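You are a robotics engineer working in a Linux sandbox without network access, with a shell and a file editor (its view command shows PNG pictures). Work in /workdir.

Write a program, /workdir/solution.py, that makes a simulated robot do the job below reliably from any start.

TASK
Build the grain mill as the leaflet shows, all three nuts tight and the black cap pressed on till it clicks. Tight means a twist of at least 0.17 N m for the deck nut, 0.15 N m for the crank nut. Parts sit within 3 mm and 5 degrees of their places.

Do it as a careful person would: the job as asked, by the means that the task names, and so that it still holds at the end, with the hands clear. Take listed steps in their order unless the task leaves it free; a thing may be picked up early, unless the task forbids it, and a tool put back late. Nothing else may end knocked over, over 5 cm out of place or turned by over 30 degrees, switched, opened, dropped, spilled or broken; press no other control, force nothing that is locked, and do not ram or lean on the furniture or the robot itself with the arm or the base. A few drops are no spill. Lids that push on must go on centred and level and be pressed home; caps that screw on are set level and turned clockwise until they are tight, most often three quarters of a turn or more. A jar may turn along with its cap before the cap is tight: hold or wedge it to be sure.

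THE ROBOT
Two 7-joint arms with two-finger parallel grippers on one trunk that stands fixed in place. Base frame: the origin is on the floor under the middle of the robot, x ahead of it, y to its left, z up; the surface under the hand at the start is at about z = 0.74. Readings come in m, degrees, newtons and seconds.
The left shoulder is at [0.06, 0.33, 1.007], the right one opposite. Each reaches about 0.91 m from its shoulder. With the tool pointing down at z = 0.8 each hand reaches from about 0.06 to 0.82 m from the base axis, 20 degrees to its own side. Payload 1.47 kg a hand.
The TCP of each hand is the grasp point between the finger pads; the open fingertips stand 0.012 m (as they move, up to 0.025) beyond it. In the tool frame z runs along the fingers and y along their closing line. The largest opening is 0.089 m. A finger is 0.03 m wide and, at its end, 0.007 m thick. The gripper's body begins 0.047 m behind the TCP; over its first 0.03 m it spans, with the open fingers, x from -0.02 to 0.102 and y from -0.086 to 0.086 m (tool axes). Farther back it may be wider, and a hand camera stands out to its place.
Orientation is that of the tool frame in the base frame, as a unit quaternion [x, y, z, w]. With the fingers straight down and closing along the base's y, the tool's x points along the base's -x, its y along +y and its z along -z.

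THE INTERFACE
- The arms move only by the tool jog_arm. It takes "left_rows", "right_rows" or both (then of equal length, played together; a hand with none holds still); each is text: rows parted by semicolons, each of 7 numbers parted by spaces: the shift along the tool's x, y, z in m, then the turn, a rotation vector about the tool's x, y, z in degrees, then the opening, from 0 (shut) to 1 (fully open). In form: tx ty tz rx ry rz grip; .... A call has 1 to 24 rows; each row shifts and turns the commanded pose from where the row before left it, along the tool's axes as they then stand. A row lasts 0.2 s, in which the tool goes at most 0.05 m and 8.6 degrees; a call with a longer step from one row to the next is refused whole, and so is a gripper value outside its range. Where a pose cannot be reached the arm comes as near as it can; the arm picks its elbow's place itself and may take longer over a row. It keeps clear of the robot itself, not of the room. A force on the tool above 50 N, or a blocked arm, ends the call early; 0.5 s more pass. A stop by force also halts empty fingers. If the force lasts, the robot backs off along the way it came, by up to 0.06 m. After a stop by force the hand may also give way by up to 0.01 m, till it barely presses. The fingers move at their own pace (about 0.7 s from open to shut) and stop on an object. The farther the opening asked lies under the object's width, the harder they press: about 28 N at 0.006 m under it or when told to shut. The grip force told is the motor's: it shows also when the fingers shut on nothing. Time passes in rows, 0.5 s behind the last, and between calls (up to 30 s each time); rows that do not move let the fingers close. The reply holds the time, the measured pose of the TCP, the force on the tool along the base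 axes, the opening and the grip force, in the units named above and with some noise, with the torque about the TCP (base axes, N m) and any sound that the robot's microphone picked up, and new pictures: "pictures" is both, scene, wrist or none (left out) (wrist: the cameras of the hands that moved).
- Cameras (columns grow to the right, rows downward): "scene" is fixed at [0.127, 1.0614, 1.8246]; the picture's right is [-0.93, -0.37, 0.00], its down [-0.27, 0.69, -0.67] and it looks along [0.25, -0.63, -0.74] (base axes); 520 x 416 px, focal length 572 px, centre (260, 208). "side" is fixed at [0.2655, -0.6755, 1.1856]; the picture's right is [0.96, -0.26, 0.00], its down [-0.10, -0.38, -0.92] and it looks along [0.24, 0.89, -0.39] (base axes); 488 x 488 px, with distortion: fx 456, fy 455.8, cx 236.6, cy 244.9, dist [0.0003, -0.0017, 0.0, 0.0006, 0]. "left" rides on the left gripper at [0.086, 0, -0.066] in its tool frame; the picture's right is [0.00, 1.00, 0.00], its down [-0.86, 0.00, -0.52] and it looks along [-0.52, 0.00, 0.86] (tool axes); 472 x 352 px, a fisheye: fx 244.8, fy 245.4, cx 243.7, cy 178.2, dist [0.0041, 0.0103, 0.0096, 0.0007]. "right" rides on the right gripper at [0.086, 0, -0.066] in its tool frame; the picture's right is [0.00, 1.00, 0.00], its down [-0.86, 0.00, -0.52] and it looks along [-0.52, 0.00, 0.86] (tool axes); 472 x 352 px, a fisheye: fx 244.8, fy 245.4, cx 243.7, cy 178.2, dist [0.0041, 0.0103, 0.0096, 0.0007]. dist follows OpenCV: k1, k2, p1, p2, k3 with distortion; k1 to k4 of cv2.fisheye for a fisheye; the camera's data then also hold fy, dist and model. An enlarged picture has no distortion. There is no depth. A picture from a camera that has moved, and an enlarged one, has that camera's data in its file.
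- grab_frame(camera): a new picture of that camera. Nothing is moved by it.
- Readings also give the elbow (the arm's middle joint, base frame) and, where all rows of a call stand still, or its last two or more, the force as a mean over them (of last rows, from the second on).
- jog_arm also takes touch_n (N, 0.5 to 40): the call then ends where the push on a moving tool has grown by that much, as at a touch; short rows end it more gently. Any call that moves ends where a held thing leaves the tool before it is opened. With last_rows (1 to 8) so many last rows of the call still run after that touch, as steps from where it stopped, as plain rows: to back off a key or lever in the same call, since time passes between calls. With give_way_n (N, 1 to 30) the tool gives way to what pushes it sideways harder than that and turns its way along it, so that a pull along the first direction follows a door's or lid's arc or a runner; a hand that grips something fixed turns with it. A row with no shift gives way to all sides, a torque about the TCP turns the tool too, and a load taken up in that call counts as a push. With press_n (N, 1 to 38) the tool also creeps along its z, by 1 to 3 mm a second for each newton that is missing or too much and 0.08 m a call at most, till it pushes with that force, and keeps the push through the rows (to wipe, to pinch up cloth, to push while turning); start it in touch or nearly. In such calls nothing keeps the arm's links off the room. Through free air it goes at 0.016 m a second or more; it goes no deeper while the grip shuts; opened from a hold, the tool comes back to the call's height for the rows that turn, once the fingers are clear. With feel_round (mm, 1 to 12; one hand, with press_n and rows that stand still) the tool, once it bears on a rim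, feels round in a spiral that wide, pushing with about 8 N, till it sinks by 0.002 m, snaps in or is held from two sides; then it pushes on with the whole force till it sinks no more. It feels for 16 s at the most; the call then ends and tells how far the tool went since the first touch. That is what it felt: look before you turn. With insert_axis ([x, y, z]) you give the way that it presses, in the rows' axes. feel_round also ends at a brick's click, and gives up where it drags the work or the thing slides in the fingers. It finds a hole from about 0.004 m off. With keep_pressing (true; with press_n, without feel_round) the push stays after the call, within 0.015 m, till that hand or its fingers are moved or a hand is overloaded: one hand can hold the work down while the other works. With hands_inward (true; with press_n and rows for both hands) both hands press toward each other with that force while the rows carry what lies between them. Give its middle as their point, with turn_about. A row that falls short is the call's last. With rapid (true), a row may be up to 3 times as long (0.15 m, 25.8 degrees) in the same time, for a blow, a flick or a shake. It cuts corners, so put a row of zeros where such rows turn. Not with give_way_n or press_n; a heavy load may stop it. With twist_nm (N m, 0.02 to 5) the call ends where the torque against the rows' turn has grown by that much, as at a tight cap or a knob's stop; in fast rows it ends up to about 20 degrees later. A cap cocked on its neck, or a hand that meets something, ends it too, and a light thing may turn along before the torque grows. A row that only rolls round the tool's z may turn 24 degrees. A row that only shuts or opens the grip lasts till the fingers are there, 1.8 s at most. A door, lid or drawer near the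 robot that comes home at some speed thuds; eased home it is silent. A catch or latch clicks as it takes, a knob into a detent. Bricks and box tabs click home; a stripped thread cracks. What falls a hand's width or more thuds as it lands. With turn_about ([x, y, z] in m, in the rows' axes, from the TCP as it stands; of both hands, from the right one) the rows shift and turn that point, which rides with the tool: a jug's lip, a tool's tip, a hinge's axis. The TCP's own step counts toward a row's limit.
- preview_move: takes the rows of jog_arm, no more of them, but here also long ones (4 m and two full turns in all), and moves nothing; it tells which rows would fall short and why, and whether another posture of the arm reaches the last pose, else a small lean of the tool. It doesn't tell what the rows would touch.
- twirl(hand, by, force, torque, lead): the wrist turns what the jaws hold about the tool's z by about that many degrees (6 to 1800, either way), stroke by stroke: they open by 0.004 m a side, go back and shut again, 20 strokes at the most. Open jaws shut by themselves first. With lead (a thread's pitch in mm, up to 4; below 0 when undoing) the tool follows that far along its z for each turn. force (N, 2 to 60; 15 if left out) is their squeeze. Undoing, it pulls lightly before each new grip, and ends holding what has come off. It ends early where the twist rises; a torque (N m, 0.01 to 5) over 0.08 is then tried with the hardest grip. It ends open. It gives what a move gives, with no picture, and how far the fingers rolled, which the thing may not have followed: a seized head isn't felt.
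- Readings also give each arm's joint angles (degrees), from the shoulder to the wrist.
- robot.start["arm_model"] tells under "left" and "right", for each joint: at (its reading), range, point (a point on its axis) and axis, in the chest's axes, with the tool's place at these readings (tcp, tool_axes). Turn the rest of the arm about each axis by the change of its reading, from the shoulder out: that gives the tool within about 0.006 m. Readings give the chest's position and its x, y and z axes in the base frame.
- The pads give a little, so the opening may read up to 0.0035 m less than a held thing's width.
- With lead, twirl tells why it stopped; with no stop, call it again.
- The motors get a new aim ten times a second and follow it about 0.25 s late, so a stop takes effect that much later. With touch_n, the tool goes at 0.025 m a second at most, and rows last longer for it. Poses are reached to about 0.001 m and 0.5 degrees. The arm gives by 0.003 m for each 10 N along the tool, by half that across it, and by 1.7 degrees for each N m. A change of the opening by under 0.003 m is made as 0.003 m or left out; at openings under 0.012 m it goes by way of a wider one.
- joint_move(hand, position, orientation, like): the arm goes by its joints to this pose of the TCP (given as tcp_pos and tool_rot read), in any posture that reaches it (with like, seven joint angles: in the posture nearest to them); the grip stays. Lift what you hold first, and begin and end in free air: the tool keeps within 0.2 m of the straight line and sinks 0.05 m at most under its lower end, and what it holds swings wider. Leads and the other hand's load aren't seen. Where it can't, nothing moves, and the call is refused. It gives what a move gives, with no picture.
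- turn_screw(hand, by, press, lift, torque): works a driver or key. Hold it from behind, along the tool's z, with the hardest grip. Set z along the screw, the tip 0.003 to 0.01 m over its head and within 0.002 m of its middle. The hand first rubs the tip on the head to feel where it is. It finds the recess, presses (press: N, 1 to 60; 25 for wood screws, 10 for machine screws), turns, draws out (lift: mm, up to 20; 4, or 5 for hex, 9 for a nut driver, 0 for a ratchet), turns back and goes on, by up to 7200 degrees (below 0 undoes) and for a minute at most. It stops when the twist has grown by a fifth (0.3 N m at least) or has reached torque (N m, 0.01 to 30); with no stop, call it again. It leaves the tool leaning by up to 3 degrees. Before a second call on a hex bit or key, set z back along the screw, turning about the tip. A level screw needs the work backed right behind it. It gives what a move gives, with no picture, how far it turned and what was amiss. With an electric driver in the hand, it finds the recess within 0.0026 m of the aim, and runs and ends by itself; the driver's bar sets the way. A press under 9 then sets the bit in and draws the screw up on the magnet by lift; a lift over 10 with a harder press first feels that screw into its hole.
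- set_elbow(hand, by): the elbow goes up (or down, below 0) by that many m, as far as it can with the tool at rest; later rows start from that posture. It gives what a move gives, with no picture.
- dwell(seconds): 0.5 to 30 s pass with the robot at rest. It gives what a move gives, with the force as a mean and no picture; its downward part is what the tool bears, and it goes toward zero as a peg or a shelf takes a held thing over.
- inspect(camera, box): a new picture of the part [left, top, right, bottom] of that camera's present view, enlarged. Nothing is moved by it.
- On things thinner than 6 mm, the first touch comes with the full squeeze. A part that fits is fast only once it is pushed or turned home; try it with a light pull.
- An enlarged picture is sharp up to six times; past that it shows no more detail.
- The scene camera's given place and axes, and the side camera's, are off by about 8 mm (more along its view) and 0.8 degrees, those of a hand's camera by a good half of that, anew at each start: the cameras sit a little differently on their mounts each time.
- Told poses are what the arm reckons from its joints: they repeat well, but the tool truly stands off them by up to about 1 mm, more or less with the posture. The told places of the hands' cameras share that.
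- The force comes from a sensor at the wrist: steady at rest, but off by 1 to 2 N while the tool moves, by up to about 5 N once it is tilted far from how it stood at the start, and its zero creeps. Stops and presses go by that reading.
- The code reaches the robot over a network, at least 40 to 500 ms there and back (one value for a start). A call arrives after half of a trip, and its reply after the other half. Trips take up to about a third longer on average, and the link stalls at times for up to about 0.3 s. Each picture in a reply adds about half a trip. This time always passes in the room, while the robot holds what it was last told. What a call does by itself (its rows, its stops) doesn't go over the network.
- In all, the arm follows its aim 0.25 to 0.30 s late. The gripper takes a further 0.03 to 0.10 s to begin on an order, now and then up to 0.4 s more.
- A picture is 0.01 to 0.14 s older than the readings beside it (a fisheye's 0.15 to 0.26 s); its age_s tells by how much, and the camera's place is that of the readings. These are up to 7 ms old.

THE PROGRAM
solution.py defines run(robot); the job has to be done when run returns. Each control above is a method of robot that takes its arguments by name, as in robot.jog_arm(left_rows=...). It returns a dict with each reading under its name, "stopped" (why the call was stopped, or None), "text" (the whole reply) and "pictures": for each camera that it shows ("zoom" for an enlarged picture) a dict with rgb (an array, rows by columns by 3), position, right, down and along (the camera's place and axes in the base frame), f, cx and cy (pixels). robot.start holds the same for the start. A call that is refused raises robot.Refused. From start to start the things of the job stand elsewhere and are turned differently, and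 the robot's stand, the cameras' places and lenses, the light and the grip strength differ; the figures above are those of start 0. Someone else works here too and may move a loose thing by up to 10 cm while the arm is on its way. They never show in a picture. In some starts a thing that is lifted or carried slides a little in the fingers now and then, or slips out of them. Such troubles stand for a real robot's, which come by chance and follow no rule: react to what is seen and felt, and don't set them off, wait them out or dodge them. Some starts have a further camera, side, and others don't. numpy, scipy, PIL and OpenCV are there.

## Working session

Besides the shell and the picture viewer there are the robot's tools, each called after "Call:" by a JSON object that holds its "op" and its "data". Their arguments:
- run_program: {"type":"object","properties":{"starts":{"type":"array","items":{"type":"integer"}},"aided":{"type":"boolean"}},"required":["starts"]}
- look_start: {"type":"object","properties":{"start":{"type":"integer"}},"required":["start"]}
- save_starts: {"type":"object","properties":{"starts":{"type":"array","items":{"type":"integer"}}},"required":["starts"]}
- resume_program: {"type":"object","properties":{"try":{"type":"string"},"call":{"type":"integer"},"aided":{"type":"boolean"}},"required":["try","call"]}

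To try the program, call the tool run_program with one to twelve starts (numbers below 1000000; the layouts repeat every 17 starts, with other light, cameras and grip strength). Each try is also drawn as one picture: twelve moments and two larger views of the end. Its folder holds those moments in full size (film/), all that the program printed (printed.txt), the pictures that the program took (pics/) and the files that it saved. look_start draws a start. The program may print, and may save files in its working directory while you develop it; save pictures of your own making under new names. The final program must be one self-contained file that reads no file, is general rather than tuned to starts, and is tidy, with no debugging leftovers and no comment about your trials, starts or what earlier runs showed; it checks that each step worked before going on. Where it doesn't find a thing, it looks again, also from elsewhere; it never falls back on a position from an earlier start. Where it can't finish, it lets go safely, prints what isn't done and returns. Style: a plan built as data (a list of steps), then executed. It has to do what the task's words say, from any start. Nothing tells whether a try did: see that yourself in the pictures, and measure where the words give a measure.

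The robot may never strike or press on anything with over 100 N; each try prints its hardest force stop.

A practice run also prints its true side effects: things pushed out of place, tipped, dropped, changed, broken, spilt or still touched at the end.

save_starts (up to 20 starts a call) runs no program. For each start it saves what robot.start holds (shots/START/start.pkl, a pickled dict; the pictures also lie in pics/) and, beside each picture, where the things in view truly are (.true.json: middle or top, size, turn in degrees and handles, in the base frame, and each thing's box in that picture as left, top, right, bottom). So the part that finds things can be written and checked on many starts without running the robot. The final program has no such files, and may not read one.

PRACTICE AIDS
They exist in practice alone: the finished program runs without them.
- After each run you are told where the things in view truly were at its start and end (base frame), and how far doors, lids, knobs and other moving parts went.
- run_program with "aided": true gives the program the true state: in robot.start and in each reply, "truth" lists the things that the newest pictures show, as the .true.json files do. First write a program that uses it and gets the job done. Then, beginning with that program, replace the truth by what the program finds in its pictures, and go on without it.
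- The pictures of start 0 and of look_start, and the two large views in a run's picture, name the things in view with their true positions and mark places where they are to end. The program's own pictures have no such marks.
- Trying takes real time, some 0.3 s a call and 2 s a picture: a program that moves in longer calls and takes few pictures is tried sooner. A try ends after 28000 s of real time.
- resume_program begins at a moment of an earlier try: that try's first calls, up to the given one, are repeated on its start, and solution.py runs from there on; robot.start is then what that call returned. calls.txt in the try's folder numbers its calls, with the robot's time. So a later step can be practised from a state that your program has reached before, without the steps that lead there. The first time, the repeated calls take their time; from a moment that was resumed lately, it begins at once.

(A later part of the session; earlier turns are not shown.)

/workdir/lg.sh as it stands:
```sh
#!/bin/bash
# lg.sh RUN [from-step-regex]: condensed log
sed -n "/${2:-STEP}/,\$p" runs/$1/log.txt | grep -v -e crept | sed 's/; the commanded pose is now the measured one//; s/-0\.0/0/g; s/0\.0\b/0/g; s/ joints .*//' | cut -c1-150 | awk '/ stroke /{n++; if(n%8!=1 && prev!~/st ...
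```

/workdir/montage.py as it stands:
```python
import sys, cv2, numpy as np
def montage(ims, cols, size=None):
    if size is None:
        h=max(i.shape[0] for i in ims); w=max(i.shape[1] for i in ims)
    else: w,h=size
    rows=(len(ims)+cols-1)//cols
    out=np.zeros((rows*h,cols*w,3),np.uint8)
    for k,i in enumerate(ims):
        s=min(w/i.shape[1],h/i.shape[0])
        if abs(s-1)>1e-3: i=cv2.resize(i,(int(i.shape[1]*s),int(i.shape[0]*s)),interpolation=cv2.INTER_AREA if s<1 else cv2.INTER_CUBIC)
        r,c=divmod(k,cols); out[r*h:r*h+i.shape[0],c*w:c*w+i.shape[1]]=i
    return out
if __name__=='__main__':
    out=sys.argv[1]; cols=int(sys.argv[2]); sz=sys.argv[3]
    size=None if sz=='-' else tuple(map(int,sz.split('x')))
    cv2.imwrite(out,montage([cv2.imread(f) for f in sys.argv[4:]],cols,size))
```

Call:
{"op": "run_program", "data": {"starts": [1,2,3,4,5,6]}}

```text
start 1: the program ran to its end; ended at 1026 s after 684 calls; force stops 0; side effects: none; picture: runs/039_start1/film.png
truly, at the start (base frame, m): mill base middle [0.605, -0.032, 0.798], turned -4.0 degrees; notched side panel middle [0.637, 0.358, 0.783], turned -80.0 degrees; plain back panel middle [0.673, 0.364, 0.783], turned -80.0 degrees; notched side panel middle [0.708, 0.37, 0.783], turned -80.0 degrees; meal drawer middle [0.63, 0.237, 0.776], turned -11.0 degrees; spindle bridge middle [0.407, 0.094, 0.75], turned 137.0 degrees; square spindle middle [0.737, -0.138, 0.806], turned -73.0 degrees; gap ring middle [0.468, -0.053, 0.743], turned 95.0 degrees; cone burr middle [0.365, -0.241, 0.75], turned 157.0 degrees; bearing sleeve middle [0.548, 0.159, 0.765], turned -174.0 degrees; mill deck middle [0.394, 0.248, 0.746], turned 2.0 degrees; ring burr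 middle [0.62, -0.29, 0.753], turned 9.0 degrees; copper hopper middle [0.748, -0.255, 0.762], turned -180.0 degrees; mill crank middle [0.618, -0.153, 0.766], turned 4.0 degrees; crank grip middle [0.529, -0.164, 0.755], turned 8.0 degrees; deck nut middle [0.689, 0.125, 0.746], turned 89.0 degrees
truly, at the end (base frame, m): mill base middle [0.605, -0.032, 0.798], turned -4.0 degrees; notched side panel middle [0.557, -0.029, 0.795], turned -94.0 degrees; plain back panel middle [0.609, 0.015, 0.795], turned -4.0 degrees; notched side panel middle [0.654, -0.036, 0.795], turned -94.0 degrees; meal drawer middle [0.605, -0.047, 0.794], turned -4.0 degrees; spindle bridge middle [0.606, -0.033, 0.803], turned 176.0 degrees; square spindle middle [0.606, -0.032, 0.857], turned -90.0 degrees; gap ring middle [0.607, -0.033, 0.82], turned 99.0 degrees; cone burr middle [0.606, -0.033, 0.834], turned 178.0 degrees; bearing sleeve middle [0.548, 0.159, 0.765], turned -174.0 degrees; mill deck middle [0.604, -0.033, 0.839], turned 176.0 degrees; ring burr middle [0.605, -0.033, 0.84], turned 37.0 degrees; copper hopper middle [0.749, -0.255, 0.762], turned 180.0 degrees; mill crank middle [0.618, -0.153, 0.766], turned 4.0 degrees; crank grip middle [0.529, -0.164, 0.755], turned 8.0 degrees; deck nut middle [0.554, -0.077, 0.851], turned 58.0 degrees
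drawer: the drawer is no longer where it was
hopper: the arm was stopped on its way: stopped in row 4 (right hand): the held thing left the tool; the commanded pose is now the measured one
FAILED Trouble('the arm was stopped on its way: stopped in row 4 (right hand): the held thing left the tool; the commanded pose is now the measured one')

start 2: the program ran to its end; ended at 769 s after 477 calls; force stops 0; side effects: mill drawer is still touched; picture: runs/039_start2/film.png
truly, at the start (base frame, m): mill base middle [0.609, -0.057, 0.798], turned -86.0 degrees; notched side panel middle [0.732, 0.278, 0.783], turned -116.0 degrees; plain back panel middle [0.765, 0.262, 0.783], turned -116.0 degrees; notched side panel middle [0.797, 0.247, 0.783], turned -116.0 degrees; meal drawer middle [0.395, 0.012, 0.776], turned -169.0 degrees; spindle bridge middle [0.595, 0.119, 0.75], turned 151.0 degrees; square spindle middle [0.678, -0.194, 0.806], turned -80.0 degrees; gap ring middle [0.574, -0.343, 0.743], turned 102.0 degrees; cone burr middle [0.377, -0.108, 0.75], turned 161.0 degrees; bearing sleeve middle [0.33, -0.082, 0.765], turned 2.0 degrees; mill deck middle [0.422, 0.2, 0.754], turned 31.0 degrees; ring burr middle [0.476, -0.167, 0.753], turned -96.0 degrees; copper hopper middle [0.677, -0.305, 0.762], turned -163.0 degrees; mill crank middle [0.546, -0.261, 0.766], turned 73.0 degrees; crank grip middle [0.573, -0.46, 0.755], turned 59.0 degrees; deck nut middle [0.541, -0.184, 0.746], turned 67.0 degrees
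truly, at the end (base frame, m): mill base middle [0.609, -0.057, 0.798], turned -86.0 degrees; notched side panel middle [0.605, -0.009, 0.795], turned -176.0 degrees; plain back panel middle [0.657, -0.054, 0.795], turned 94.0 degrees; notched side panel middle [0.612, -0.105, 0.795], turned -177.0 degrees; meal drawer middle [0.594, -0.068, 0.867], turned -86.0 degrees; spindle bridge middle [0.595, 0.119, 0.75], turned 151.0 degrees; square spindle middle [0.678, -0.194, 0.806], turned -80.0 degrees; gap ring middle [0.574, -0.343, 0.743], turned 102.0 degrees; cone burr middle [0.377, -0.108, 0.75], turned 161.0 degrees; bearing sleeve middle [0.33, -0.082, 0.765], turned 2.0 degrees; mill deck middle [0.422, 0.2, 0.754], turned 31.0 degrees; ring burr middle [0.476, -0.167, 0.753], turned -96.0 degrees; copper hopper middle [0.677, -0.305, 0.762], turned -163.0 degrees; mill crank middle [0.546, -0.261, 0.766], turned 73.0 degrees; crank grip middle [0.573, -0.46, 0.755], turned 59.0 degrees; deck nut middle [0.541, -0.184, 0.746], turned 67.0 degrees
drawer: the drawer does not go in
FAILED Trouble('the drawer does not go in')

start 3: the program ran to its end; ended at 1412 s after 887 calls; force stops 0; side effects: mill top is still touched; picture: runs/039_start3/film.png
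truly, at the start (base frame, m): mill base middle [0.655, 0.133, 0.798], turned -94.0 degrees; notched side panel middle [0.708, 0.46, 0.783], turned -72.0 degrees; plain back panel middle [0.742, 0.471, 0.783], turned -72.0 degrees; notched side panel middle [0.777, 0.482, 0.783], turned -72.0 degrees; meal drawer middle [0.688, 0.285, 0.776], turned -75.0 degrees; spindle bridge middle [0.538, 0.281, 0.75], turned -121.0 degrees; square spindle middle [0.696, 0.001, 0.806], turned -63.0 degrees; gap ring middle [0.508, 0.142, 0.743], turned 164.0 degrees; cone burr middle [0.48, -0.255, 0.75], turned -32.0 degrees; bearing sleeve middle [0.545, 0.062, 0.765], turned -9.0 degrees; mill deck middle [0.546, 0.552, 0.753], turned 29.0 degrees; ring burr middle [0.57, -0.061, 0.753], turned -19.0 degrees; copper hopper middle [0.698, -0.104, 0.762], turned 92.0 degrees; mill crank middle [0.399, -0.017, 0.766], turned 107.0 degrees; crank grip middle [0.484, -0.046, 0.755], turned 38.0 degrees; deck nut middle [0.326, 0.164, 0.746], turned 120.0 degrees
truly, at the end (base frame, m): mill base middle [0.655, 0.133, 0.798], turned -94.0 degrees; notched side panel middle [0.658, 0.181, 0.795], turned -4.0 degrees; plain back panel middle [0.703, 0.13, 0.795], turned -94.0 degrees; notched side panel middle [0.652, 0.085, 0.795], turned 176.0 degrees; meal drawer middle [0.642, 0.134, 0.794], turned -94.0 degrees; spindle bridge middle [0.655, 0.133, 0.803], turned 86.0 degrees; square spindle middle [0.656, 0.133, 0.857], turned -4.0 degrees; gap ring middle [0.656, 0.133, 0.82], turned -165.0 degrees; cone burr middle [0.656, 0.133, 0.834], turned 86.0 degrees; bearing sleeve middle [0.656, 0.134, 0.87], turned 7.0 degrees; mill deck middle [0.656, 0.133, 0.839], turned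 -94.0 degrees; ring burr middle [0.656, 0.133, 0.84], turned -7.0 degrees; copper hopper middle [0.656, 0.133, 0.869], turned 86.0 degrees; mill crank middle [0.652, 0.097, 0.918], turned -95.0 degrees; crank grip middle [0.484, -0.046, 0.755], turned 38.0 degrees; deck nut middle [0.61, 0.185, 0.851], turned 2.0 degrees
crank nut: the crank nut does not go in
FAILED Trouble('the crank nut does not go in')

start 4: the program ran to its end; ended at 332 s after 225 calls; force stops 0; side effects: mill back is still touched; picture: runs/039_start4/film.png
truly, at the start (base frame, m): mill base middle [0.588, 0.01, 0.798], turned 0.0 degrees; notched side panel middle [0.678, 0.331, 0.783], turned -68.0 degrees; plain back panel middle [0.712, 0.344, 0.783], turned -68.0 degrees; notched side panel middle [0.745, 0.358, 0.783], turned -68.0 degrees; meal drawer middle [0.676, 0.218, 0.776], turned -104.0 degrees; spindle bridge middle [0.516, 0.181, 0.75], turned 124.0 degrees; square spindle middle [0.663, -0.154, 0.806], turned -108.0 degrees; gap ring middle [0.454, -0.237, 0.743], turned 155.0 degrees; cone burr middle [0.456, 0.027, 0.75], turned -17.0 degrees; bearing sleeve middle [0.361, 0.003, 0.765], turned 120.0 degrees; mill deck middle [0.376, 0.183, 0.746], turned -112.0 degrees; ring burr middle [0.722, -0.032, 0.753], turned -5.0 degrees; copper hopper middle [0.753, -0.309, 0.762], turned -95.0 degrees; mill crank middle [0.518, -0.239, 0.766], turned 76.0 degrees; crank grip middle [0.386, -0.133, 0.755], turned 152.0 degrees; deck nut middle [0.487, 0.416, 0.746], turned -48.0 degrees
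truly, at the end (base frame, m): mill base middle [0.588, 0.01, 0.798], turned 0.0 degrees; notched side panel middle [0.678, 0.331, 0.783], turned -68.0 degrees; plain back panel middle [0.588, 0.058, 0.795], turned 0.0 degrees; notched side panel middle [0.745, 0.358, 0.783], turned -68.0 degrees; meal drawer middle [0.676, 0.218, 0.776], turned -104.0 degrees; spindle bridge middle [0.516, 0.181, 0.75], turned 124.0 degrees; square spindle middle [0.663, -0.154, 0.806], turned -108.0 degrees; gap ring middle [0.454, -0.237, 0.743], turned 155.0 degrees; cone burr middle [0.456, 0.027, 0.75], turned -17.0 degrees; bearing sleeve middle [0.361, 0.003, 0.765], turned 120.0 degrees; mill deck middle [0.376, 0.183, 0.746], turned -112.0 degrees; ring burr middle [0.722, -0.032, 0.753], turned -5.0 degrees; copper hopper middle [0.753, -0.309, 0.762], turned -95.0 degrees; mill crank middle [0.518, -0.239, 0.766], turned 76.0 degrees; crank grip middle [0.386, -0.133, 0.755], turned 152.0 degrees; deck nut middle [0.487, 0.416, 0.746], turned -48.0 degrees
back panel: the plain panel does not go in
FAILED Trouble('the plain panel does not go in')

start 5: the program ran to its end; ended at 418 s after 263 calls; force stops 0; side effects: mill left is still touched; picture: runs/039_start5/film.png
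truly, at the start (base frame, m): mill base middle [0.591, 0.039, 0.798], turned -91.0 degrees; notched side panel middle [0.684, 0.351, 0.783], turned -97.0 degrees; plain back panel middle [0.719, 0.347, 0.783], turned -97.0 degrees; notched side panel middle [0.755, 0.343, 0.783], turned -97.0 degrees; meal drawer middle [0.577, 0.24, 0.776], turned -60.0 degrees; spindle bridge middle [0.433, 0.104, 0.75], turned -105.0 degrees; square spindle middle [0.716, -0.075, 0.806], turned -118.0 degrees; gap ring middle [0.735, 0.158, 0.743], turned 33.0 degrees; cone burr middle [0.396, -0.041, 0.75], turned 111.0 degrees; bearing sleeve middle [0.599, -0.119, 0.765], turned 113.0 degrees; mill deck middle [0.506, 0.427, 0.754], turned -80.0 degrees; ring burr middle [0.397, -0.12, 0.753], turned -151.0 degrees; copper hopper middle [0.761, -0.285, 0.762], turned -46.0 degrees; mill crank middle [0.582, -0.288, 0.766], turned -177.0 degrees; crank grip middle [0.472, -0.09, 0.755], turned 28.0 degrees; deck nut middle [0.445, 0.224, 0.746], turned 72.0 degrees
truly, at the end (base frame, m): mill base middle [0.591, 0.039, 0.798], turned -91.0 degrees; notched side panel middle [0.593, 0.087, 0.795], turned 179.0 degrees; plain back panel middle [0.64, 0.038, 0.795], turned 89.0 degrees; notched side panel middle [0.755, 0.343, 0.783], turned -96.0 degrees; meal drawer middle [0.577, 0.24, 0.776], turned -60.0 degrees; spindle bridge middle [0.433, 0.104, 0.75], turned -105.0 degrees; square spindle middle [0.716, -0.075, 0.806], turned -118.0 degrees; gap ring middle [0.735, 0.158, 0.743], turned 33.0 degrees; cone burr middle [0.396, -0.041, 0.75], turned 111.0 degrees; bearing sleeve middle [0.599, -0.119, 0.765], turned 113.0 degrees; mill deck middle [0.506, 0.427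, 0.754], turned -80.0 degrees; ring burr middle [0.397, -0.12, 0.753], turned -151.0 degrees; copper hopper middle [0.761, -0.285, 0.762], turned -46.0 degrees; mill crank middle [0.582, -0.288, 0.766], turned -177.0 degrees; crank grip middle [0.472, -0.09, 0.755], turned 28.0 degrees; deck nut middle [0.445, 0.224, 0.746], turned 72.0 degrees
left panel: the notched panel does not go in
FAILED Trouble('the notched panel does not go in')

start 6: the program ran to its end; ended at 1182 s after 747 calls; force stops 0; side effects: none; picture: runs/039_start6/film.png
truly, at the start (base frame, m): mill base middle [0.608, 0.058, 0.798], turned -92.0 degrees; notched side panel middle [0.68, 0.424, 0.783], turned -81.0 degrees; plain back panel middle [0.716, 0.429, 0.783], turned -81.0 degrees; notched side panel middle [0.752, 0.434, 0.783], turned -81.0 degrees; meal drawer middle [0.71, 0.275, 0.776], turned -177.0 degrees; spindle bridge middle [0.418, 0.435, 0.75], turned 74.0 degrees; square spindle middle [0.64, -0.089, 0.806], turned -117.0 degrees; gap ring middle [0.619, 0.176, 0.743], turned 83.0 degrees; cone burr middle [0.535, 0.228, 0.75], turned -51.0 degrees; bearing sleeve middle [0.475, -0.004, 0.765], turned 23.0 degrees; mill deck middle [0.555, 0.417, 0.758], turned 101.0 degrees; ring burr middle [0.453, 0.09, 0.753], turned 57.0 degrees; copper hopper middle [0.664, -0.23, 0.762], turned 129.0 degrees; mill crank middle [0.448, -0.288, 0.766], turned 38.0 degrees; crank grip middle [0.411, -0.154, 0.755], turned -2.0 degrees; deck nut middle [0.416, 0.197, 0.746], turned -73.0 degrees
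truly, at the end (base frame, m): mill base middle [0.608, 0.059, 0.798], turned -92.0 degrees; notched side panel middle [0.611, 0.107, 0.795], turned -2.0 degrees; plain back panel middle [0.656, 0.057, 0.795], turned -92.0 degrees; notched side panel middle [0.607, 0.01, 0.795], turned -2.0 degrees; meal drawer middle [0.595, 0.06, 0.794], turned -92.0 degrees; spindle bridge middle [0.609, 0.057, 0.803], turned -92.0 degrees; square spindle middle [0.609, 0.058, 0.857], turned 179.0 degrees; gap ring middle [0.609, 0.058, 0.82], turned 85.0 degrees; cone burr middle [0.609, 0.057, 0.834], turned 3.0 degrees; bearing sleeve middle [0.609, 0.058, 0.87], turned 39.0 degrees; mill deck middle [0.608, 0.058, 0.839], turned -92.0 degrees; ring burr middle [0.609, 0.058, 0.84], turned 70.0 degrees; copper hopper middle [0.609, 0.058, 0.869], turned -92.0 degrees; mill crank middle [0.448, -0.288, 0.766], turned 38.0 degrees; crank grip middle [0.411, -0.154, 0.755], turned -2.0 degrees; deck nut middle [0.655, 0.009, 0.851], turned -102.0 degrees
crank: the fingers met something on their way to the crank
FAILED Trouble('the fingers met something on their way to the crank')
```

```bash
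cd /workdir; ./lg.sh 039_start4 | cut -c1-140 | head -60
```

```text
STEP 0 back panel #61 cpu 22
  #64 look l plain panel sup 0.74 len 346 d [0.5 0.5 1.0 -0.1 0 0.1]
  choose left w 7.80 lean 0 bearing -68 slide 0 at <712.2 344.8 747.0|112.5 0.2>
  #67 look l plain panel sup 0.73 len 346 d [-0.1 0.1 0.3 0 0 0]
  #70 settle n 3 was [-0.4 -0.1 -0.2 0.3 -0.1 -0.1] is [0.6 -0.4 -0.3 0.3 -0.1 -0.1]
  #72 jaws 0 -> 8.0 F [0.1 0.1 0]
  #76 look l plain panel* sup 0.56 len 343 d [1.8 -0.5 -6.7 0.5 -0.7 -0.2]
  #79 look l base sup 0.68 len 2680 d [0.4 0.4 0.7 0 -0.1 0]
  #82 look l plain panel* sup 0.62 len 325 d [-0.6 -0.1 -0.8 0 0.9 0.1]
  #83 settle n 1 was [0.3 0 -1.0 0.1 1.1 0.1] is [-0.1 -0.1 0 -0.1 0 0.1]
  #84 lower to 79.00 at [0 -0.3 80.1] F [1.6 -0.3 0.8] False
  #87 settle n 3 was [-0.1 0.6 1.1 -0.2 -0.1 0.2] is [0.4 -0.1 -0.8 0.1 -0.1 -0.2]
  #89 lower to -6.00 at [-1.5 -0.2 7.0] F [3.7 1.5 0.5] True
  #90 lower to -6.00 at [-1.7 -0.2 7.0] F [3.9 1.4 0] True
  #94 settle n 3 was [0.4 0.9 -1.6 -0.1 0 -0.1] is [0.1 0.7 0.2 0.1 0 -0.1]
  #95 lower to -6.00 at [-1.4 -0.4 7.9] F [2.9 0.7 -1.4] True
  #99 settle n 3 was [-0.6 -0.3 0.2 0.1 0.2 -0.2] is [-0.2 0.1 -0.3 0 0 0.3]
  #100 lower to -6.00 at [-2.2 -0.7 6.9] F [-1.9 0.5 0.9] True
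  #104 settle n 3 was [1.4 0.5 -1.0 0 0.2 0.3] is [0.7 0.4 0.5 0.1 -0.3 0.2]
  #105 lower to -6.00 at [-2.2 -0.6 7.3] F [3.2 1.0 0.1] True
  #109 settle n 3 was [-0.8 0.8 -1.6 0.1 -0.4 0.3] is [-0.7 0.8 0.2 0 0 0.1]
  #110 lower to -6.00 at [-1.7 -0.3 6.6] F [0.2 0.9 0.5] True
  #114 settle n 3 was [0.6 -0.4 -0.4 0 0.3 -0.1] is [0.3 -0.1 0.1 -0.1 0 0.1]
  #115 lower to -6.00 at [-1.6 -0.7 6.6] F [1.2 -0.3 0.4] True
  #119 settle n 3 was [1.1 1.8 -0.8 -0.1 -0.1 -0.1] is [1.0 1.2 0.5 0.2 0 0.1]
  #120 lower to -6.00 at [-1.7 -0.8 7.0] F [1.3 0 0.4] True
  #124 settle n 3 was [-0.8 1.6 -0.6 0.2 0 0.1] is [-0.2 1.3 -0.1 0 -0.2 0.1]
  #125 lower to -6.00 at [-2.2 -0.5 6.7] F [0.1 1.1 -0.4] True
  #129 settle n 3 was [-0.9 -0.4 -0.6 0.1 -0.1 0] is [-0.7 0.2 0.4 -0.1 0 0.2]
  #130 lower to -6.00 at [-3.0 -0.3 6.6] F [-2.7 1.3 0.2] True
  #134 settle n 3 was [1.4 -1.1 -1.5 -0.4 0 0.1] is [0.2 -0.4 0.5 -0.2 -0.4 -0.2]
  #135 lower to -6.00 at [-1.8 -0.8 6.8] F [1.4 -5.0 -1.6] True
  #139 settle n 3 was [1.3 0.9 -1.4 0.1 0 -0.1] is [1.3 0.9 0.8 0 -0.2 0.2]
  #140 lower to -6.00 at [-1.8 -1.0 6.4] F [0.2 -1.6 -0.1] True
  #144 settle n 3 was [0.1 2.3 -0.1 0.1 -0.2 0.3] is [0.6 1.5 -0.2 0.2 0 0]
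  #145 lower to -6.00 at [-2.4 -0.7 6.4] F [-0.1 0.7 0.1] True
  #149 settle n 3 was [-1.2 0.4 -0.6 0.2 0 0] is [-0.1 0.6 0 0.1 0.2 0.1]
  #150 lower to -6.00 at [-2.9 -0.3 6.3] F [-3.2 3.1 1.0] True
  #154 settle n 3 was [0.7 -1.3 -2.7 0.1 0.2 0.1] is [-0.3 -0.2 -0.5 -0.2 -0.1 -0.3]
  #155 lower to -6.00 at [-2.6 -0.7 6.4] F [0.4 -0.8 0] True
  #159 settle n 3 was [1.2 0 -0.2 -0.2 -0.1 -0.3] is [1.0 -0.3 0.9 0.2 -0.2 0]
  #160 lower to -6.00 at [-1.8 -1.4 6.6] F [5.2 -2.5 -2.1] True
  #164 settle n 3 was [1.9 1.9 -1.1 0.2 -0.2 -0.2] is [1.6 1.5 1.7 0.2 -0.2 0.2]
  #165 lower to -6.00 at [-1.6 -0.9 10.2] F [1.0 0 -0.5] True
  #169 settle n 3 was [0.2 2.6 -0.4 0.2 -0.1 0.1] is [0.4 2.4 -0.5 0.2 0.2 0.1]
  #170 lower to -6.00 at [-2.7 -0.6 6.6] F [0.1 0.7 0.3] True
  #174 settle n 3 was [-0.8 1.7 -0.7 0.2 0 0.1] is [-0.5 1.4 -0.5 0.2 0.3 -0.1]
  #175 lower to -6.00 at [-2.3 -0.7 8.4] F [-0.2 0.8 0] True
  #179 settle n 3 was [-1.1 -0.4 -0.6 0.3 0.3 -0.2] is [-1.0 -0.3 -0.3 0.1 0.2 -0.3]
  #180 lower to -6.00 at [-2.5 -0.5 8.7] F [-0.7 0.5 0.1] True
  #184 settle n 3 was [0.2 -1.9 -0.4 0.1 0 -0.2] is [-0.2 -1.1 0.4 0 -0.3 0]
  #185 lower to -6.00 at [-2.8 -0.7 6.4] F [0 -1.4 0] True
  #189 settle n 3 was [2.0 -0.9 -0.3 -0.1 -0.3 -0.1] is [1.0 -0.6 1.0 -0.6 -0.2 -0.1]
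  #190 lower to -6.00 at [-1.8 -0.4 9.8] F [0.3 -0.9 -0.4] True
  #194 settle n 3 was [2.0 1.1 -0.3 -0.5 -0.2 -0.2] is [1.8 0.7 1.0 -0.2 -0.2 -0.2]
  #195 lower to -6.00 at [-1.5 -0.5 6.4] F [0.5 -0.2 0.4] True
  #199 settle n 3 was [1.1 2.6 0.3 -0.4 -0.2 -0.2] is [0.8 1.9 0.2 0.2 -0.2 0.4]
  #200 lower to -6.00 at [-1.8 -0.8 6.5] F [0.3 0.8 0.1] True
  #204 settle n 3 was [-1.2 2.3 -0.9 0.2 -0.2 0.3] is [0 1.9 -0.1 0.2 0.2 0.1]
  #205 lower to -6.00 at [-2.2 -0.5 8.6] F [-0.3 1.0 0.1] True
```

```bash
cd /workdir && ./lg.sh 039_start5 'STEP 1' | cut -c1-140 | head -40
```

```text
STEP 1 left panel #96 cpu 26
  #100 look l notched panel sup 0.74 len 406 d [-1.1 0 0.7 0.1 0.2 -0.1]
  choose left w 7.80 lean 0 bearing 84 slide 0 at <683.4 351.5 746.6|83.6 0.2>
  #103 look l notched panel sup 0.72 len 372 d [0.6 0.1 0.1 0 0 0]
  #106 settle n 3 was [-0.2 0.4 -0.4 0.3 0.2 -0.1] is [-0.6 -0.3 0.1 -0.1 0.3 -0.1]
  #108 jaws 0 -> 7.9 F [0.3 0.3 -0.9]
  #112 look l notched panel* sup 0.70 len 318 d [-0.5 0.2 -0.1 0 0.4 0.8]
  #115 look l base sup 0.68 len 2219 d [0.5 0.4 -0.3 0.1 0 -0.1]
  #118 look l notched panel* sup 0.70 len 318 d [-0.2 -0.1 0.5 0 0.4 0]
  #121 settle n 3 was [0.4 0 0.8 0.1 0.2 0] is [0.1 -0.8 -1.0 0.1 0.2 0]
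  #122 lower to 79.00 at [-1.0 -0.4 79.0] F [0 0.2 -0.7] False
  #125 settle n 3 was [-0.5 -0.6 0 0.1 0.4 0] is [1.0 0.2 -0.2 0.1 0.4 0]
  #127 lower to -6.00 at [0.1 -0.2 4.8] F [-0.4 0.6 -0.2] True
  #128 lower to -6.00 at [0.1 -0.2 4.8] F [-0.3 0.4 -0.1] True
  #132 settle n 3 was [0 -0.8 0.1 0.1 0.2 0] is [-0.3 0 -0.1 0 -0.2 0.1]
  #133 lower to -6.00 at [1.1 0.3 5.1] F [-0.5 -2.0 -0.3] True
  #137 settle n 3 was [0.4 1.0 -0.4 0 -0.2 0.1] is [0.4 0.4 0.4 0.1 -0.2 0]
  #138 lower to -6.00 at [0.1 -0.1 4.8] F [1.0 1.0 0] True
  #142 settle n 3 was [-1.1 -0.1 -0.5 0.1 -0.2 0] is [0.2 -0.3 0 0.3 0 0]
  #143 lower to -6.00 at [1.1 -0.3 5.0] F [-0.9 0.8 -0.6] True
  #147 settle n 3 was [1.4 -0.7 0 0.2 -0.1 0.1] is [0.4 0.1 -0.1 -0.3 -0.1 0]
  #148 lower to -6.00 at [0.2 -0.2 4.8] F [1.0 0.3 0.3] True
  #152 settle n 3 was [-0.3 1.6 -0.9 -0.3 -0.2 0] is [-0.1 0.6 -0.7 -0.2 0 0]
  #153 lower to -6.00 at [0.4 -0.7 4.6] F [0.2 3.1 0.1] True
  #157 settle n 3 was [-1.4 -1.4 -1.3 -0.1 -0.1 0.1] is [-0.2 -1.3 0.7 -0.1 -0.1 0]
  #158 lower to -6.00 at [1.4 -0.8 4.7] F [-2.7 0.7 0] True
  #162 settle n 3 was [1.9 -0.7 -1.0 -0.2 0 0] is [0.5 -0.8 0.6 0 -0.2 0.1]
  #163 lower to -6.00 at [0.1 0.2 5.0] F [2.7 -3.4 -1.1] True
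  #167 settle n 3 was [1.2 1.1 -1.6 0.1 -0.2 0.1] is [1.1 1.0 0.8 -0.1 -0.1 0]
  #168 lower to -6.00 at [0.1 0.3 4.8] F [0.3 -0.7 -0.1] True
  #172 settle n 3 was [-0.5 2.1 -0.4 -0.1 -0.1 0.2] is [0.3 1.2 0 0.1 -0.1 0]
  #173 lower to -6.00 at [1.2 -0.1 4.7] F [0.2 1.7 -0.7] True
  #177 settle n 3 was [-0.7 -0.3 -0.1 0.1 -0.1 0] is [-0.4 -0.2 0.1 0.3 0.1 0]
  #178 lower to -6.00 at [1.1 -0.2 4.8] F [-3.6 1.7 0.4] True
  #182 settle n 3 was [0.7 -1.3 -1.3 0.3 0.2 -0.2] is [0.7 -0.9 1.0 -0.3 -0.1 0.1]
  #183 lower to -6.00 at [1.1 -0.1 5.4] F [0.7 -2.1 -1.1] True
  #187 settle n 3 was [1.7 0.3 -0.6 -0.3 -0.1 0.1] is [1.0 0.1 0.4 0.1 -0.2 0]
  #188 lower to -6.00 at [0.2 0.3 5.8] F [0.1 -0.2 -1.1] True
  #192 settle n 3 was [0.6 1.9 0.3 0 -0.1 0] is [0.8 1.0 -0.4 -0.1 0 0.1]
  #193 lower to -6.00 at [-0.1 -0.3 4.9] F [-0.4 1.4 -0.6] True
```

```bash
cd /workdir && ./lg.sh 039_start1 'STEP 12' | cut -c1-170 | head -24; echo ----; ./lg.sh 039_start2 'STEP 3' | cut -c1-140 | head -22; echo ---; ./lg.sh 039_start3 'STEP 14' | cut -c1-140 | head -40; echo ---; ./lg.sh 039_start6 'STEP 14' | cut -c1-140 | head -12
```

```text
STEP 12 hopper #669 cpu 64
  #674 look r hopper sup 0.69 len 1423 d [-1.0 1.0 0.5 0 -0.1 0]
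  choose right w 27 lean 10 bearing 20 slide 0 at <747.9 -254.6 740.7|179.6 0.1>
  #677 look r hopper sup 0.67 len 1219 d [-0.1 0 0.1 0 0 0]
  #680 settle n 3 was [-1.0 -1.5 0.2 0.1 0 0.1] is [0.2 0.3 0.2 0.1 0 0.1]
  #682 jaws 17.0 -> 26.8 F [-0.5 0.9 0.7]
   #684 jog_arm stopped in row 4 (right hand): the held thing left the tool
):
  File "solution.py", line 1779, in run
    bench.fit_part(step)
    ~~~~~~~~~~~~~~^^^^^^
  File "solution.py", line 1511, in fit_part
    self.place(step)
    ~~~~~~~~~~^^^^^^
  File "solution.py", line 1499, in place
    choice = self.fetch(thing, self.seats(step), step.slide)
  File "solution.py", line 1350, in fetch
    self.grasp(thing, choice, rise)
    ~~~~~~~~~~^^^^^^^^^^^^^^^^^^^^^
  File "solution.py", line 1726, in g
    r = f(self, *a, **k)
  File "solution.py", line 1403, in grasp
    self.travel(arm, arm.within_reach(raised(take, max(lift, 30))))
    ~~~~~~~~~~~^^^^^^^^^^^^^^^^^^^^^^^^^^^^^^^^^^^^^^^^^^^^^^^^^^^^
----
STEP 3 drawer #169 cpu 27
  #175 look r drawer sup 0.66 len 1176 d [-1.7 0.6 -2.4 0 -0.1 0]
  choose right w 7.70 lean 0 bearing 11 slide 0 at <394.4 13.0 736.7|-168.9 0.1>
  #178 look r drawer sup 0.66 len 1140 d [-0.1 0.1 0.2 0 0 0]
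  #178 settle n 0 was [-0.2 0 -0.2 -0.1 0 0] is [-0.2 0 -0.2 -0.1 0 0]
  #180 jaws 0 -> 8.0 F [-0.2 -0.3 0.4]
  #184 look r drawer* sup 0.65 len 1101 d [-0.1 0.2 0 0 -0.1 -0.1]
  #187 look r base sup 0.66 len 1346 d [0.6 0.8 -2.9 0 0 -0.2]
  #190 look r drawer* sup 0.48 len 1071 d [-0.1 2.0 -1.1 -1.4 -0.2 0]
  #193 settle n 3 was [-0.6 4.1 -1.1 -1.4 0.1 0.1] is [-0.4 -1.0 -0.7 -0.4 0 -0.4]
  #194 lower to 5.00 at [1.7 0.3 80.4] F [-0.4 0.1 0] True
  #195 lower to -6.00 at [2.2 0.1 80.4] F [0.3 -0.2 1.0] True
  #196 lower to -6.00 at [1.1 0 80.1] F [0.2 0.1 0.3] True
  #200 settle n 3 was [-1.4 1.0 -0.2 -0.5 -0.2 -0.4] is [-0.3 0.7 0.1 0 -0.2 0.1]
  #201 lower to -6.00 at [0.9 0.9 80.4] F [0.4 -0.1 0.7] True
  #205 settle n 3 was [1.1 0 -0.1 0.1 0.2 0.1] is [0.4 0.1 0.1 0 0.3 -0.4]
  #206 lower to -6.00 at [0.9 0.2 80.1] F [-0.2 0.1 0.4] True
  #210 settle n 3 was [-0.3 0.5 0 0.3 0.4 -0.4] is [0.3 0 0.2 -0.3 -0.1 0.1]
  #211 lower to -6.00 at [1.9 0.4 80] F [0 -0.2 0.6] True
  #215 settle n 3 was [-0.3 -1.1 -0.4 0 0.3 0.1] is [0.1 -0.3 -0.2 -0.1 0.3 0.1]
  #216 lower to -6.00 at [0.1 0.7 79.9] F [0.3 0.1 0.8] True
  #220 settle n 3 was [1.3 1.2 0.2 -0.1 0.2 0] is [-0.4 0.2 0 -0.3 -0.3 0]
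---
STEP 14 crank #693 cpu 68
  #696 look l crank sup 0.67 len 567 d [0.4 0 -0.7 -0.1 0 0.4]
  choose left w 11.70 lean 0 bearing -73 slide 0 at <409.4 -50.7 739.5|107.2 0.1>
  #699 look l crank sup 0.67 len 562 d [-0.1 -0.2 0.6 -0.1 0 0]
  #701 settle n 2 was [0.1 0.2 -0.8 0 0.3 0] is [0.1 0.2 0 0.2 -0.1 0]
  #703 jaws 1.7 -> 11.9 F [0.8 0.6 0.3]
  #707 look l crank* sup 0.62 len 444 d [-0.1 0.1 0.3 -0.2 0 0]
  #711 look l deck sup 0.72 len 420 d [-0.9 0.7 0.1 -0.1 0 0]
  #712 look l spindle sup 0.61 len 97 d [0 0 0.1 -0.2 0.2 3.3]
  #715 look l crank* sup 0.62 len 442 d [-0.1 0.5 0.4 0.3 0.2 0.1]
  #718 settle n 3 was [0.4 0.1 1.0 0.3 0.1 0] is [0.4 0.2 0.3 -0.1 -0.2 0]
  #719 lower to -6.00 at [-0.6 0.2 -0.7] F [0.4 0.3 0.5] True
  #720 jaws 18.9 -> 19.1 F [0.9 0.4 -0.1]
  #724 look l deck sup 0.73 len 427 d [0 0.3 0.5 -0.1 0 0]
  #725 look l crank sup 0.47 len 538 d [-0.1 -0.4 0.8 2.9 1.3 -0.1]
STEP 15 crank nut #725 cpu 70
  #728 look l crank nut sup 0.59 len 296 d [0.4 0 0.4 0 0 -0.1]
  choose left w 25.40 lean 0 bearing -30 slide 0 at <477.8 49.8 740.1|-0.1 0>
  #731 look l crank nut sup 0.61 len 263 d [-0.1 0.1 -0.3 0 0 0]
  #734 settle n 3 was [-0.3 0 0.3 0.1 0.2 0.1] is [-0.2 0 -0.6 0.1 0.2 0.1]
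  #736 jaws 15.4 -> 24.9 F [0.7 0.1 0.1]
  #740 look l crank nut* sup 0.58 len 247 d [-0.3 0.2 0 0.4 0.2 0]
  #743 look l deck sup 0.53 len 424 d [0.9 -0.7 0.4 0 0 0]
  #744 look l spindle sup 0.46 len 112 d [0 -0.1 0 0.7 0.4 0.1]
  #747 look l crank nut* sup 0.57 len 247 d [0 0 0 0.2 -0.1 0]
  #750 settle n 3 was [-0.5 -0.4 0.4 0.1 -0.1 0] is [0.3 -0.8 0 0.2 -0.1 -0.4]
  #751 lower to 6.40 at [0.4 -0.5 9.4] F [0.9 0.1 0.9] True
  #752 lower to 6.40 at [1.2 -0.9 9.3] F [0.9 0.6 4.1] False
  #756 settle n 3 was [-0.8 -0.3 -2.0 0.1 -0.1 -0.4] is [1.1 0 -0.3 -0.6 0.1 0]
  #757 lower to 6.40 at [2.5 -0.7 9.2] F [0.8 0.3 4.4] False
  #761 settle n 3 was [1.2 0.9 -2.0 -0.5 0 0] is [0.6 -0.5 0.7 0.2 -0.1 0]
  #762 lower to 6.40 at [1.3 -2.4 9.3] F [0.8 0.4 3.9] False
  #766 settle n 3 was [-0.6 -1.2 -2.0 0.2 -0.1 0] is [0.4 -0.3 0 0.2 -0.1 0]
  #767 lower to 6.40 at [2.8 -1.5 9.5] F [1.0 0.4 0.7] True
  #771 settle n 3 was [1.9 -0.7 0.1 0.2 -0.1 0] is [0.9 -0.5 -0.4 -0.1 0.4 0]
  #772 lower to 6.40 at [1.3 -1.4 9.3] F [0.6 0.5 2.7] False
  #776 settle n 3 was [-0.1 0.2 -2.0 -0.1 0.3 0] is [-0.5 0.6 0.2 -0.5 0.1 0]
  #777 lower to 6.40 at [1.8 -1.8 9.4] F [0.7 0.5 4.4] False
  #781 settle n 3 was [-0.7 -1.2 -1.8 -0.6 0 0] is [-0.1 0.3 0.2 -0.1 0.3 0]
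  #782 lower to 6.40 at [2.6 0.1 9.5] F [0.4 0.4 3.0] False
---
STEP 14 crank #735 cpu 67
  #740 look r crank sup 0.68 len 561 d [-0.4 0.9 -3.5 0.1 -0.1 0.1]
  choose right w 11.70 lean 0 bearing 38 slide 0 at <420.7 -309.5 735.8|38.0 0.2>
  #743 look r crank sup 0.67 len 551 d [0 -0.2 -0.4 0 0 0]
  #746 settle n 3 was [-0.4 0.3 0.3 0.1 0.1 -0.1] is [-0.2 -0.3 0.5 0.1 0.1 0]
Traceback (most recent call last):
  File "solution.py", line 1779, in run
    bench.fit_part(step)
    ~~~~~~~~~~~~~~^^^^^^
  File "solution.py", line 1511, in fit_part
    self.place(step)
    ~~~~~~~~~~^^^^^^
```

```bash
cd /workdir && for s in 1 2 3 4 5 6; do echo "== $s"; grep -E 'look .*\*' runs/039_start$s/log.txt | awk '{ if (match($0,/d \[.*\]/)) { split(substr($0,RSTART+3,RLENGTH-4),a," "); if (a[1]^2+a[2]^2+a[3]^2>4 || a[4]^2+a[5]^2+a[6]^2>9) print } }' | cut -c1-110; done; grep -h -E "^   #" runs/039_start*/log.txt | sed 's/#[0-9]* //; s/row [0-9]*/row N/; s/[0-9.]\+ N/X N/' | cut -c1-120 | sort | uniq -c | sort -rn | head -20
```

```text
== 1
  #449 look l deck* sup 0.72 len 580 d [-0.1 -0.3 -4.4 -0.6 1.0 -0.3]
== 2
  #190 look r drawer* sup 0.48 len 1071 d [-0.1 2.0 -1.1 -1.4 -0.2 0.0]
== 3
== 4
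  #76 look l plain panel* sup 0.56 len 343 d [1.8 -0.5 -6.7 0.5 -0.7 -0.2]
== 5
== 6
  #272 look r spindle* sup 0.61 len 461 d [-0.1 -0.9 -2.3 0.8 -0.5 -0.1]
     24    jog_arm stopped in row N (left hand): the torque grew by the amount asked; the commanded pose is now the measured one
      1    jog_arm stopped in row N (right hand): the held thing left the tool; the commanded pose is now the measured one
```

```bash
cd /workdir && for s in 1 2 3 6; do echo "== $s"; grep -E 'choose|look . (base|deck) ' runs/039_start$s/log.txt | sed -E 's/.*choose (.)[a-z]* .*lean ([0-9]+) bearing (-?[0-9]+).*<([0-9.]+) (-?[0-9.]+) ([0-9.]+)\|.*/\1:l\2:b\3:\6/; s/.*look (.) (base|deck).*d \[(\S+) (\S+) (\S+) .*/(\1 \3 \4 \5)/' | tr '\n' ' '; echo; done
```

```text
== 1
l:l0:b-80:746.3 (l 0.1 0.3 -0.0) (l 0.1 0.3 -0.3) l:l0:b-80:746.4 (l -0.3 -0.4 -0.3) (l 0.2 0.4 -0.3) l:l20:b-80:746.4 (l -0.0 -0.3 -0.2) (l -0.2 -0.0 -0.2) l:l10:b-11:740.2 l:l10:b-11:740.2 (l -0.0 0.2 -0.1) (l -0.0 0.0 -0.4) l:l0:b-44:739.8 (l 0.1 -0.1 -0.2) (l 0.1 0.1 -0.0) r:l10:b16:745.4 (r 0.0 1.0 0.7) (r 0.0 -0.2 0.8) l:l40:b30:740.0 (l 0.0 -0.9 -0.2) (l 0.1 -0.0 -0.2) r:l0:b-24:740.4 (r -0.1 0.7 0.9) (r 0.0 0.4 0.9) (l 0.5 0.5 1.1) l:l40:b92:740.6 (l -0.1 -0.0 -0.4) (l -0.1 -1.2 -0.5) (l -1.1 -0.4 0.4) (l 0.1 -0.0 -0.1) r:l0:b-0:740.4 (r 0.2 1.9 1.3) (r 0.0 -0.2 1.3) (l -0.1 0.4 0.3) l:l0:b-15:740.1 (l -0.4 0.4 -0.4) (l -0.3 0.3 -0.1) (l -0.4 -0.7 0.2) (l 0.2 -0.0 -1.4) (l 0.0 0.0 0.2) (l 0.8 0.6 -0.6) (l -0.0 0.3 0.3) (l 0.9 0.7 -0.3) (l -0.4 -0.0 0.3) (l 0.9 0.4 -0.4) (l 0.5 0.1 -0.2) l:l10:b-1:739.8 (l -0.1 0.0 0.0) (l 0.0 -0.2 0.1) (l 0.4 -0.1 0.2) (l -0.1 0.1 -0.2) (l 0.1 -0.0 0.1) (l 0.7 0.5 -0.6) (l -0.1 0.1 0.2) (l 0.8 0.6 -0.4) (l -0.2 -0.0 0.3) (l 0.7 0.3 -0.3) r:l10:b20:740.7 
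== 2
l:l20:b64:745.9 (l -0.2 -0.2 0.1) (l 0.2 0.1 0.0) l:l0:b65:746.6 (l 0.7 0.3 -0.0) (l -0.3 -0.1 0.1) l:l30:b65:746.5 (l -0.6 -0.4 -0.4) (l 0.3 0.4 -0.6) r:l0:b11:736.7 (r 0.6 0.8 -2.9) 
== 3
l:l10:b-72:746.4 (l -0.0 -0.3 -0.2) (l -0.0 -0.1 -0.2) l:l0:b-72:746.6 (l 0.3 0.7 -0.5) (l 0.1 -0.3 -0.2) l:l20:b18:745.9 (l -0.3 -0.4 0.0) (l 0.0 0.8 -0.2) l:l0:b-75:739.6 (l 0.2 -0.6 0.2) (l -0.3 0.1 0.2) l:l0:b59:740.0 (l 0.0 0.3 -0.3) (l 0.0 -0.4 -0.1) l:l10:b-66:744.8 (l 0.1 0.4 -0.2) (l -0.1 0.1 -0.3) l:l40:b-104:740.0 (l -0.0 0.1 0.1) (l 0.1 0.0 -0.2) r:l0:b-32:738.8 l:l0:b-45:739.6 (l -0.2 -0.2 -0.4) (l 0.3 -0.1 -0.2) (l 0.0 -0.7 0.2) l:l40:b119:747.9 (l 0.1 0.0 -0.0) (l 0.2 0.2 0.0) (l 0.4 -1.0 0.7) (l -0.0 -0.0 0.1) l:l0:b-30:739.9 (l 0.1 -0.1 0.3) (l 0.2 0.1 0.3) (l -0.3 -0.4 -0.0) l:l10:b90:739.8 (l 0.3 0.1 0.1) (l -0.4 0.2 -0.0) (l 0.1 0.1 0.5) (l -0.1 0.1 -0.0) (l -0.3 0.0 0.5) (l -0.5 0.3 0.0) (l -0.1 -0.1 0.3) (l -0.6 0.3 -0.2) (l -0.0 0.3 0.1) (l -0.6 0.4 0.2) (l 0.3 -0.5 0.1) l:l10:b-123:740.0 (l 0.1 0.3 0.2) (l 0.5 -0.3 -0.0) (l 0.0 -0.4 0.7) (l -0.0 0.1 -0.0) (l -0.1 -0.2 0.8) (l -0.4 0.9 0.0) (l -0.3 -0.2 0.3) (l -0.6 0.3 -0.2) (l -0.1 0.5 0.6) (l -0.6 0.5 0.2) r:l30:b72:739.0 (r -0.2 0.3 -0.1) (r -0.1 0.1 -0.3) l:l0:b-33:739.9 (l 0.4 -0.7 0.3) (l 0.1 -0.1 0.3) l:l0:b-73:739.5 (l -0.9 0.7 0.1) (l -0.0 0.3 0.5) l:l0:b-30:740.1 (l 0.9 -0.7 0.4) 
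== 6
l:l0:b-81:746.7 (l 0.4 -0.3 -0.3) (l -0.3 0.1 -0.1) l:l0:b-81:746.9 (l 0.6 0.8 0.3) (l -0.3 -0.3 0.0) l:l0:b-81:747.0 (l -0.6 -0.1 0.5) (l -0.2 -0.0 0.4) l:l0:b3:740.6 (l 0.1 0.1 0.2) (l 0.2 -0.2 -0.1) l:l0:b74:739.7 (l 0.0 0.0 0.2) (l 0.0 0.1 0.4) r:l0:b66:743.8 (r -0.3 0.6 -3.9) (r 0.0 0.0 -4.3) l:l40:b-90:740.2 (l -0.5 -1.0 0.2) (l -0.0 0.1 0.3) l:l0:b-51:740.1 (l 0.9 0.5 0.1) (l -0.2 -0.3 0.2) (l -0.6 -0.9 0.0) l:l40:b101:752.4 (l -0.1 -0.1 -0.0) (l -0.6 -0.5 -0.4) (l -0.7 -0.1 -0.3) (l -0.0 0.0 -0.0) l:l0:b-45:740.1 (l 1.3 -0.1 0.8) (l -0.5 -0.0 0.7) (l -2.6 0.6 0.4) l:l10:b105:740.4 (l 0.2 0.0 -0.1) (l -0.1 -0.3 -0.3) (l 0.0 0.2 0.5) (l -0.1 0.0 -0.2) (l -0.1 -0.1 0.7) (l 0.3 0.4 -0.3) (l -0.2 -0.0 0.6) (l 0.4 0.2 -0.3) (l -0.0 0.7 0.7) (l 0.1 -0.0 -0.2) (l -0.2 0.2 0.7) l:l0:b-15:740.5 (l -0.2 -0.2 -0.4) (l -0.6 -0.4 -0.1) (l -0.8 -1.4 0.7) (l 0.0 -0.1 0.1) (l -0.1 0.1 0.6) (l 0.3 0.5 -0.3) (l -0.5 -0.3 0.7) (l 0.3 0.2 -0.2) (l 0.1 0.1 0.8) (l -0.0 0.4 -0.3) r:l10:b-71:735.9 (r 0.6 0.9 -3.0) (r -0.1 0.3 -2.9) l:l0:b-46:740.6 (l -0.2 -0.6 0.9) (l 0.0 -0.1 0.8) r:l0:b38:735.8 
```

```bash
cd /workdir && python - <<'E'
import cv2, glob
from montage import montage
fs = ['runs/039_start4/o0076*','runs/039_start4/o0082*','runs/039_start5/o0118*','runs/039_start2/o0184*','runs/039_start2/o0190*','runs/039_start1/o0449*']
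cv2.imwrite('v/m.png', montage([cv2.imread(glob.glob(f)[0]) for f in fs], 3, (440, 440)))
E
```

```text
(no output)
```

View /workdir/v/m.png

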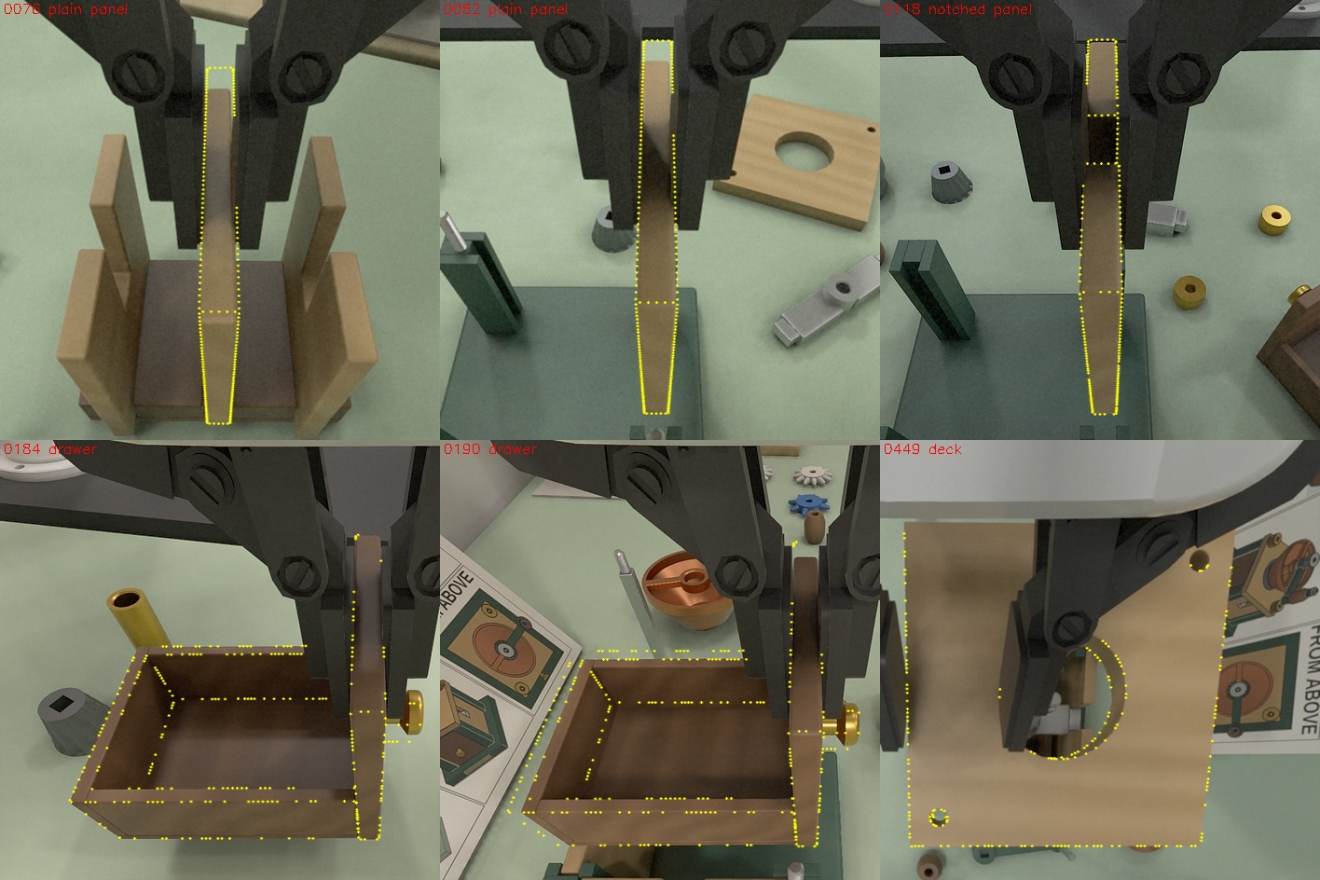

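```bash
cd /workdir && head -c 900 runs/039_start3/calls.txt; echo; sed -n 300,304p runs/039_start3/calls.txt | cut -c1-200; ls -la --time-style=full-iso runs/039_start*/log.txt runs/039_start*/film.png runs/039_start*/state_0.pkl | awk '{print $7, $9}'
```

```text
1 3.7 s joint_move
2 7.5 s joint_move
3 10.3 s jog_arm
4 11.6 s dwell
5 11.8 s inspect
6 14.5 s joint_move
7 17.5 s jog_arm
8 18.7 s dwell
9 19.0 s inspect
10 21.8 s joint_move
11 24.8 s jog_arm
12 26.0 s dwell
13 26.2 s inspect
14 28.1 s joint_move
15 31.1 s jog_arm
16 32.4 s dwell
17 32.6 s inspect
18 35.5 s joint_move
19 38.9 s jog_arm
20 40.1 s dwell
21 40.4 s inspect
22 42.4 s joint_move
23 44.8 s jog_arm
24 46.1 s dwell
25 46.3 s inspect
26 49.1 s joint_move
27 51.8 s jog_arm
28 53.1 s dwell
29 53.3 s inspect
30 56.0 s jog_arm
31 57.3 s dwell
32 57.5 s inspect
33 65.0 s jog_arm
34 66.3 s dwell
35 66.5 s inspect
36 71.7 s jog_arm
37 73.0 s dwell
38 73.2 s inspect
39 77.4 s jog_arm
40 78.7 s dwell
41 79.0 s inspect
42 84.2 s jog_arm
43 85.4 s dwell
44 85.7 s inspect
45 88.0 s jog_arm
46 91.2 s joint_move
47 97.4 s jog_arm
48 98.6 s dwell
49 98.9 s inspect
50 102.7 s jog_arm
51 103.9 
300 501.8 s jog_arm
301 504.7 s jog_arm
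302 505.9 s jog_arm
303 508.1 s jog_arm
304 509.7 s jog_arm
00:00:00.000000000 runs/039_start1/film.png
16:16:07.337116381 runs/039_start1/log.txt
15:50:16.726526903 runs/039_start1/state_0.pkl
00:00:00.000000000 runs/039_start2/film.png
16:06:30.185095287 runs/039_start2/log.txt
15:50:41.007022896 runs/039_start2/state_0.pkl
00:00:00.000000000 runs/039_start3/film.png
16:26:40.261139514 runs/039_start3/log.txt
15:50:34.798329206 runs/039_start3/state_0.pkl
00:00:00.000000000 runs/039_start4/film.png
15:56:17.113072879 runs/039_start4/log.txt
15:50:49.704157298 runs/039_start4/state_0.pkl
00:00:00.000000000 runs/039_start5/film.png
15:59:08.865079157 runs/039_start5/log.txt
15:50:44.845630957 runs/039_start5/state_0.pkl
00:00:00.000000000 runs/039_start6/film.png
16:19:28.885123747 runs/039_start6/log.txt
15:50:52.717737758 runs/039_start6/state_0.pkl
```

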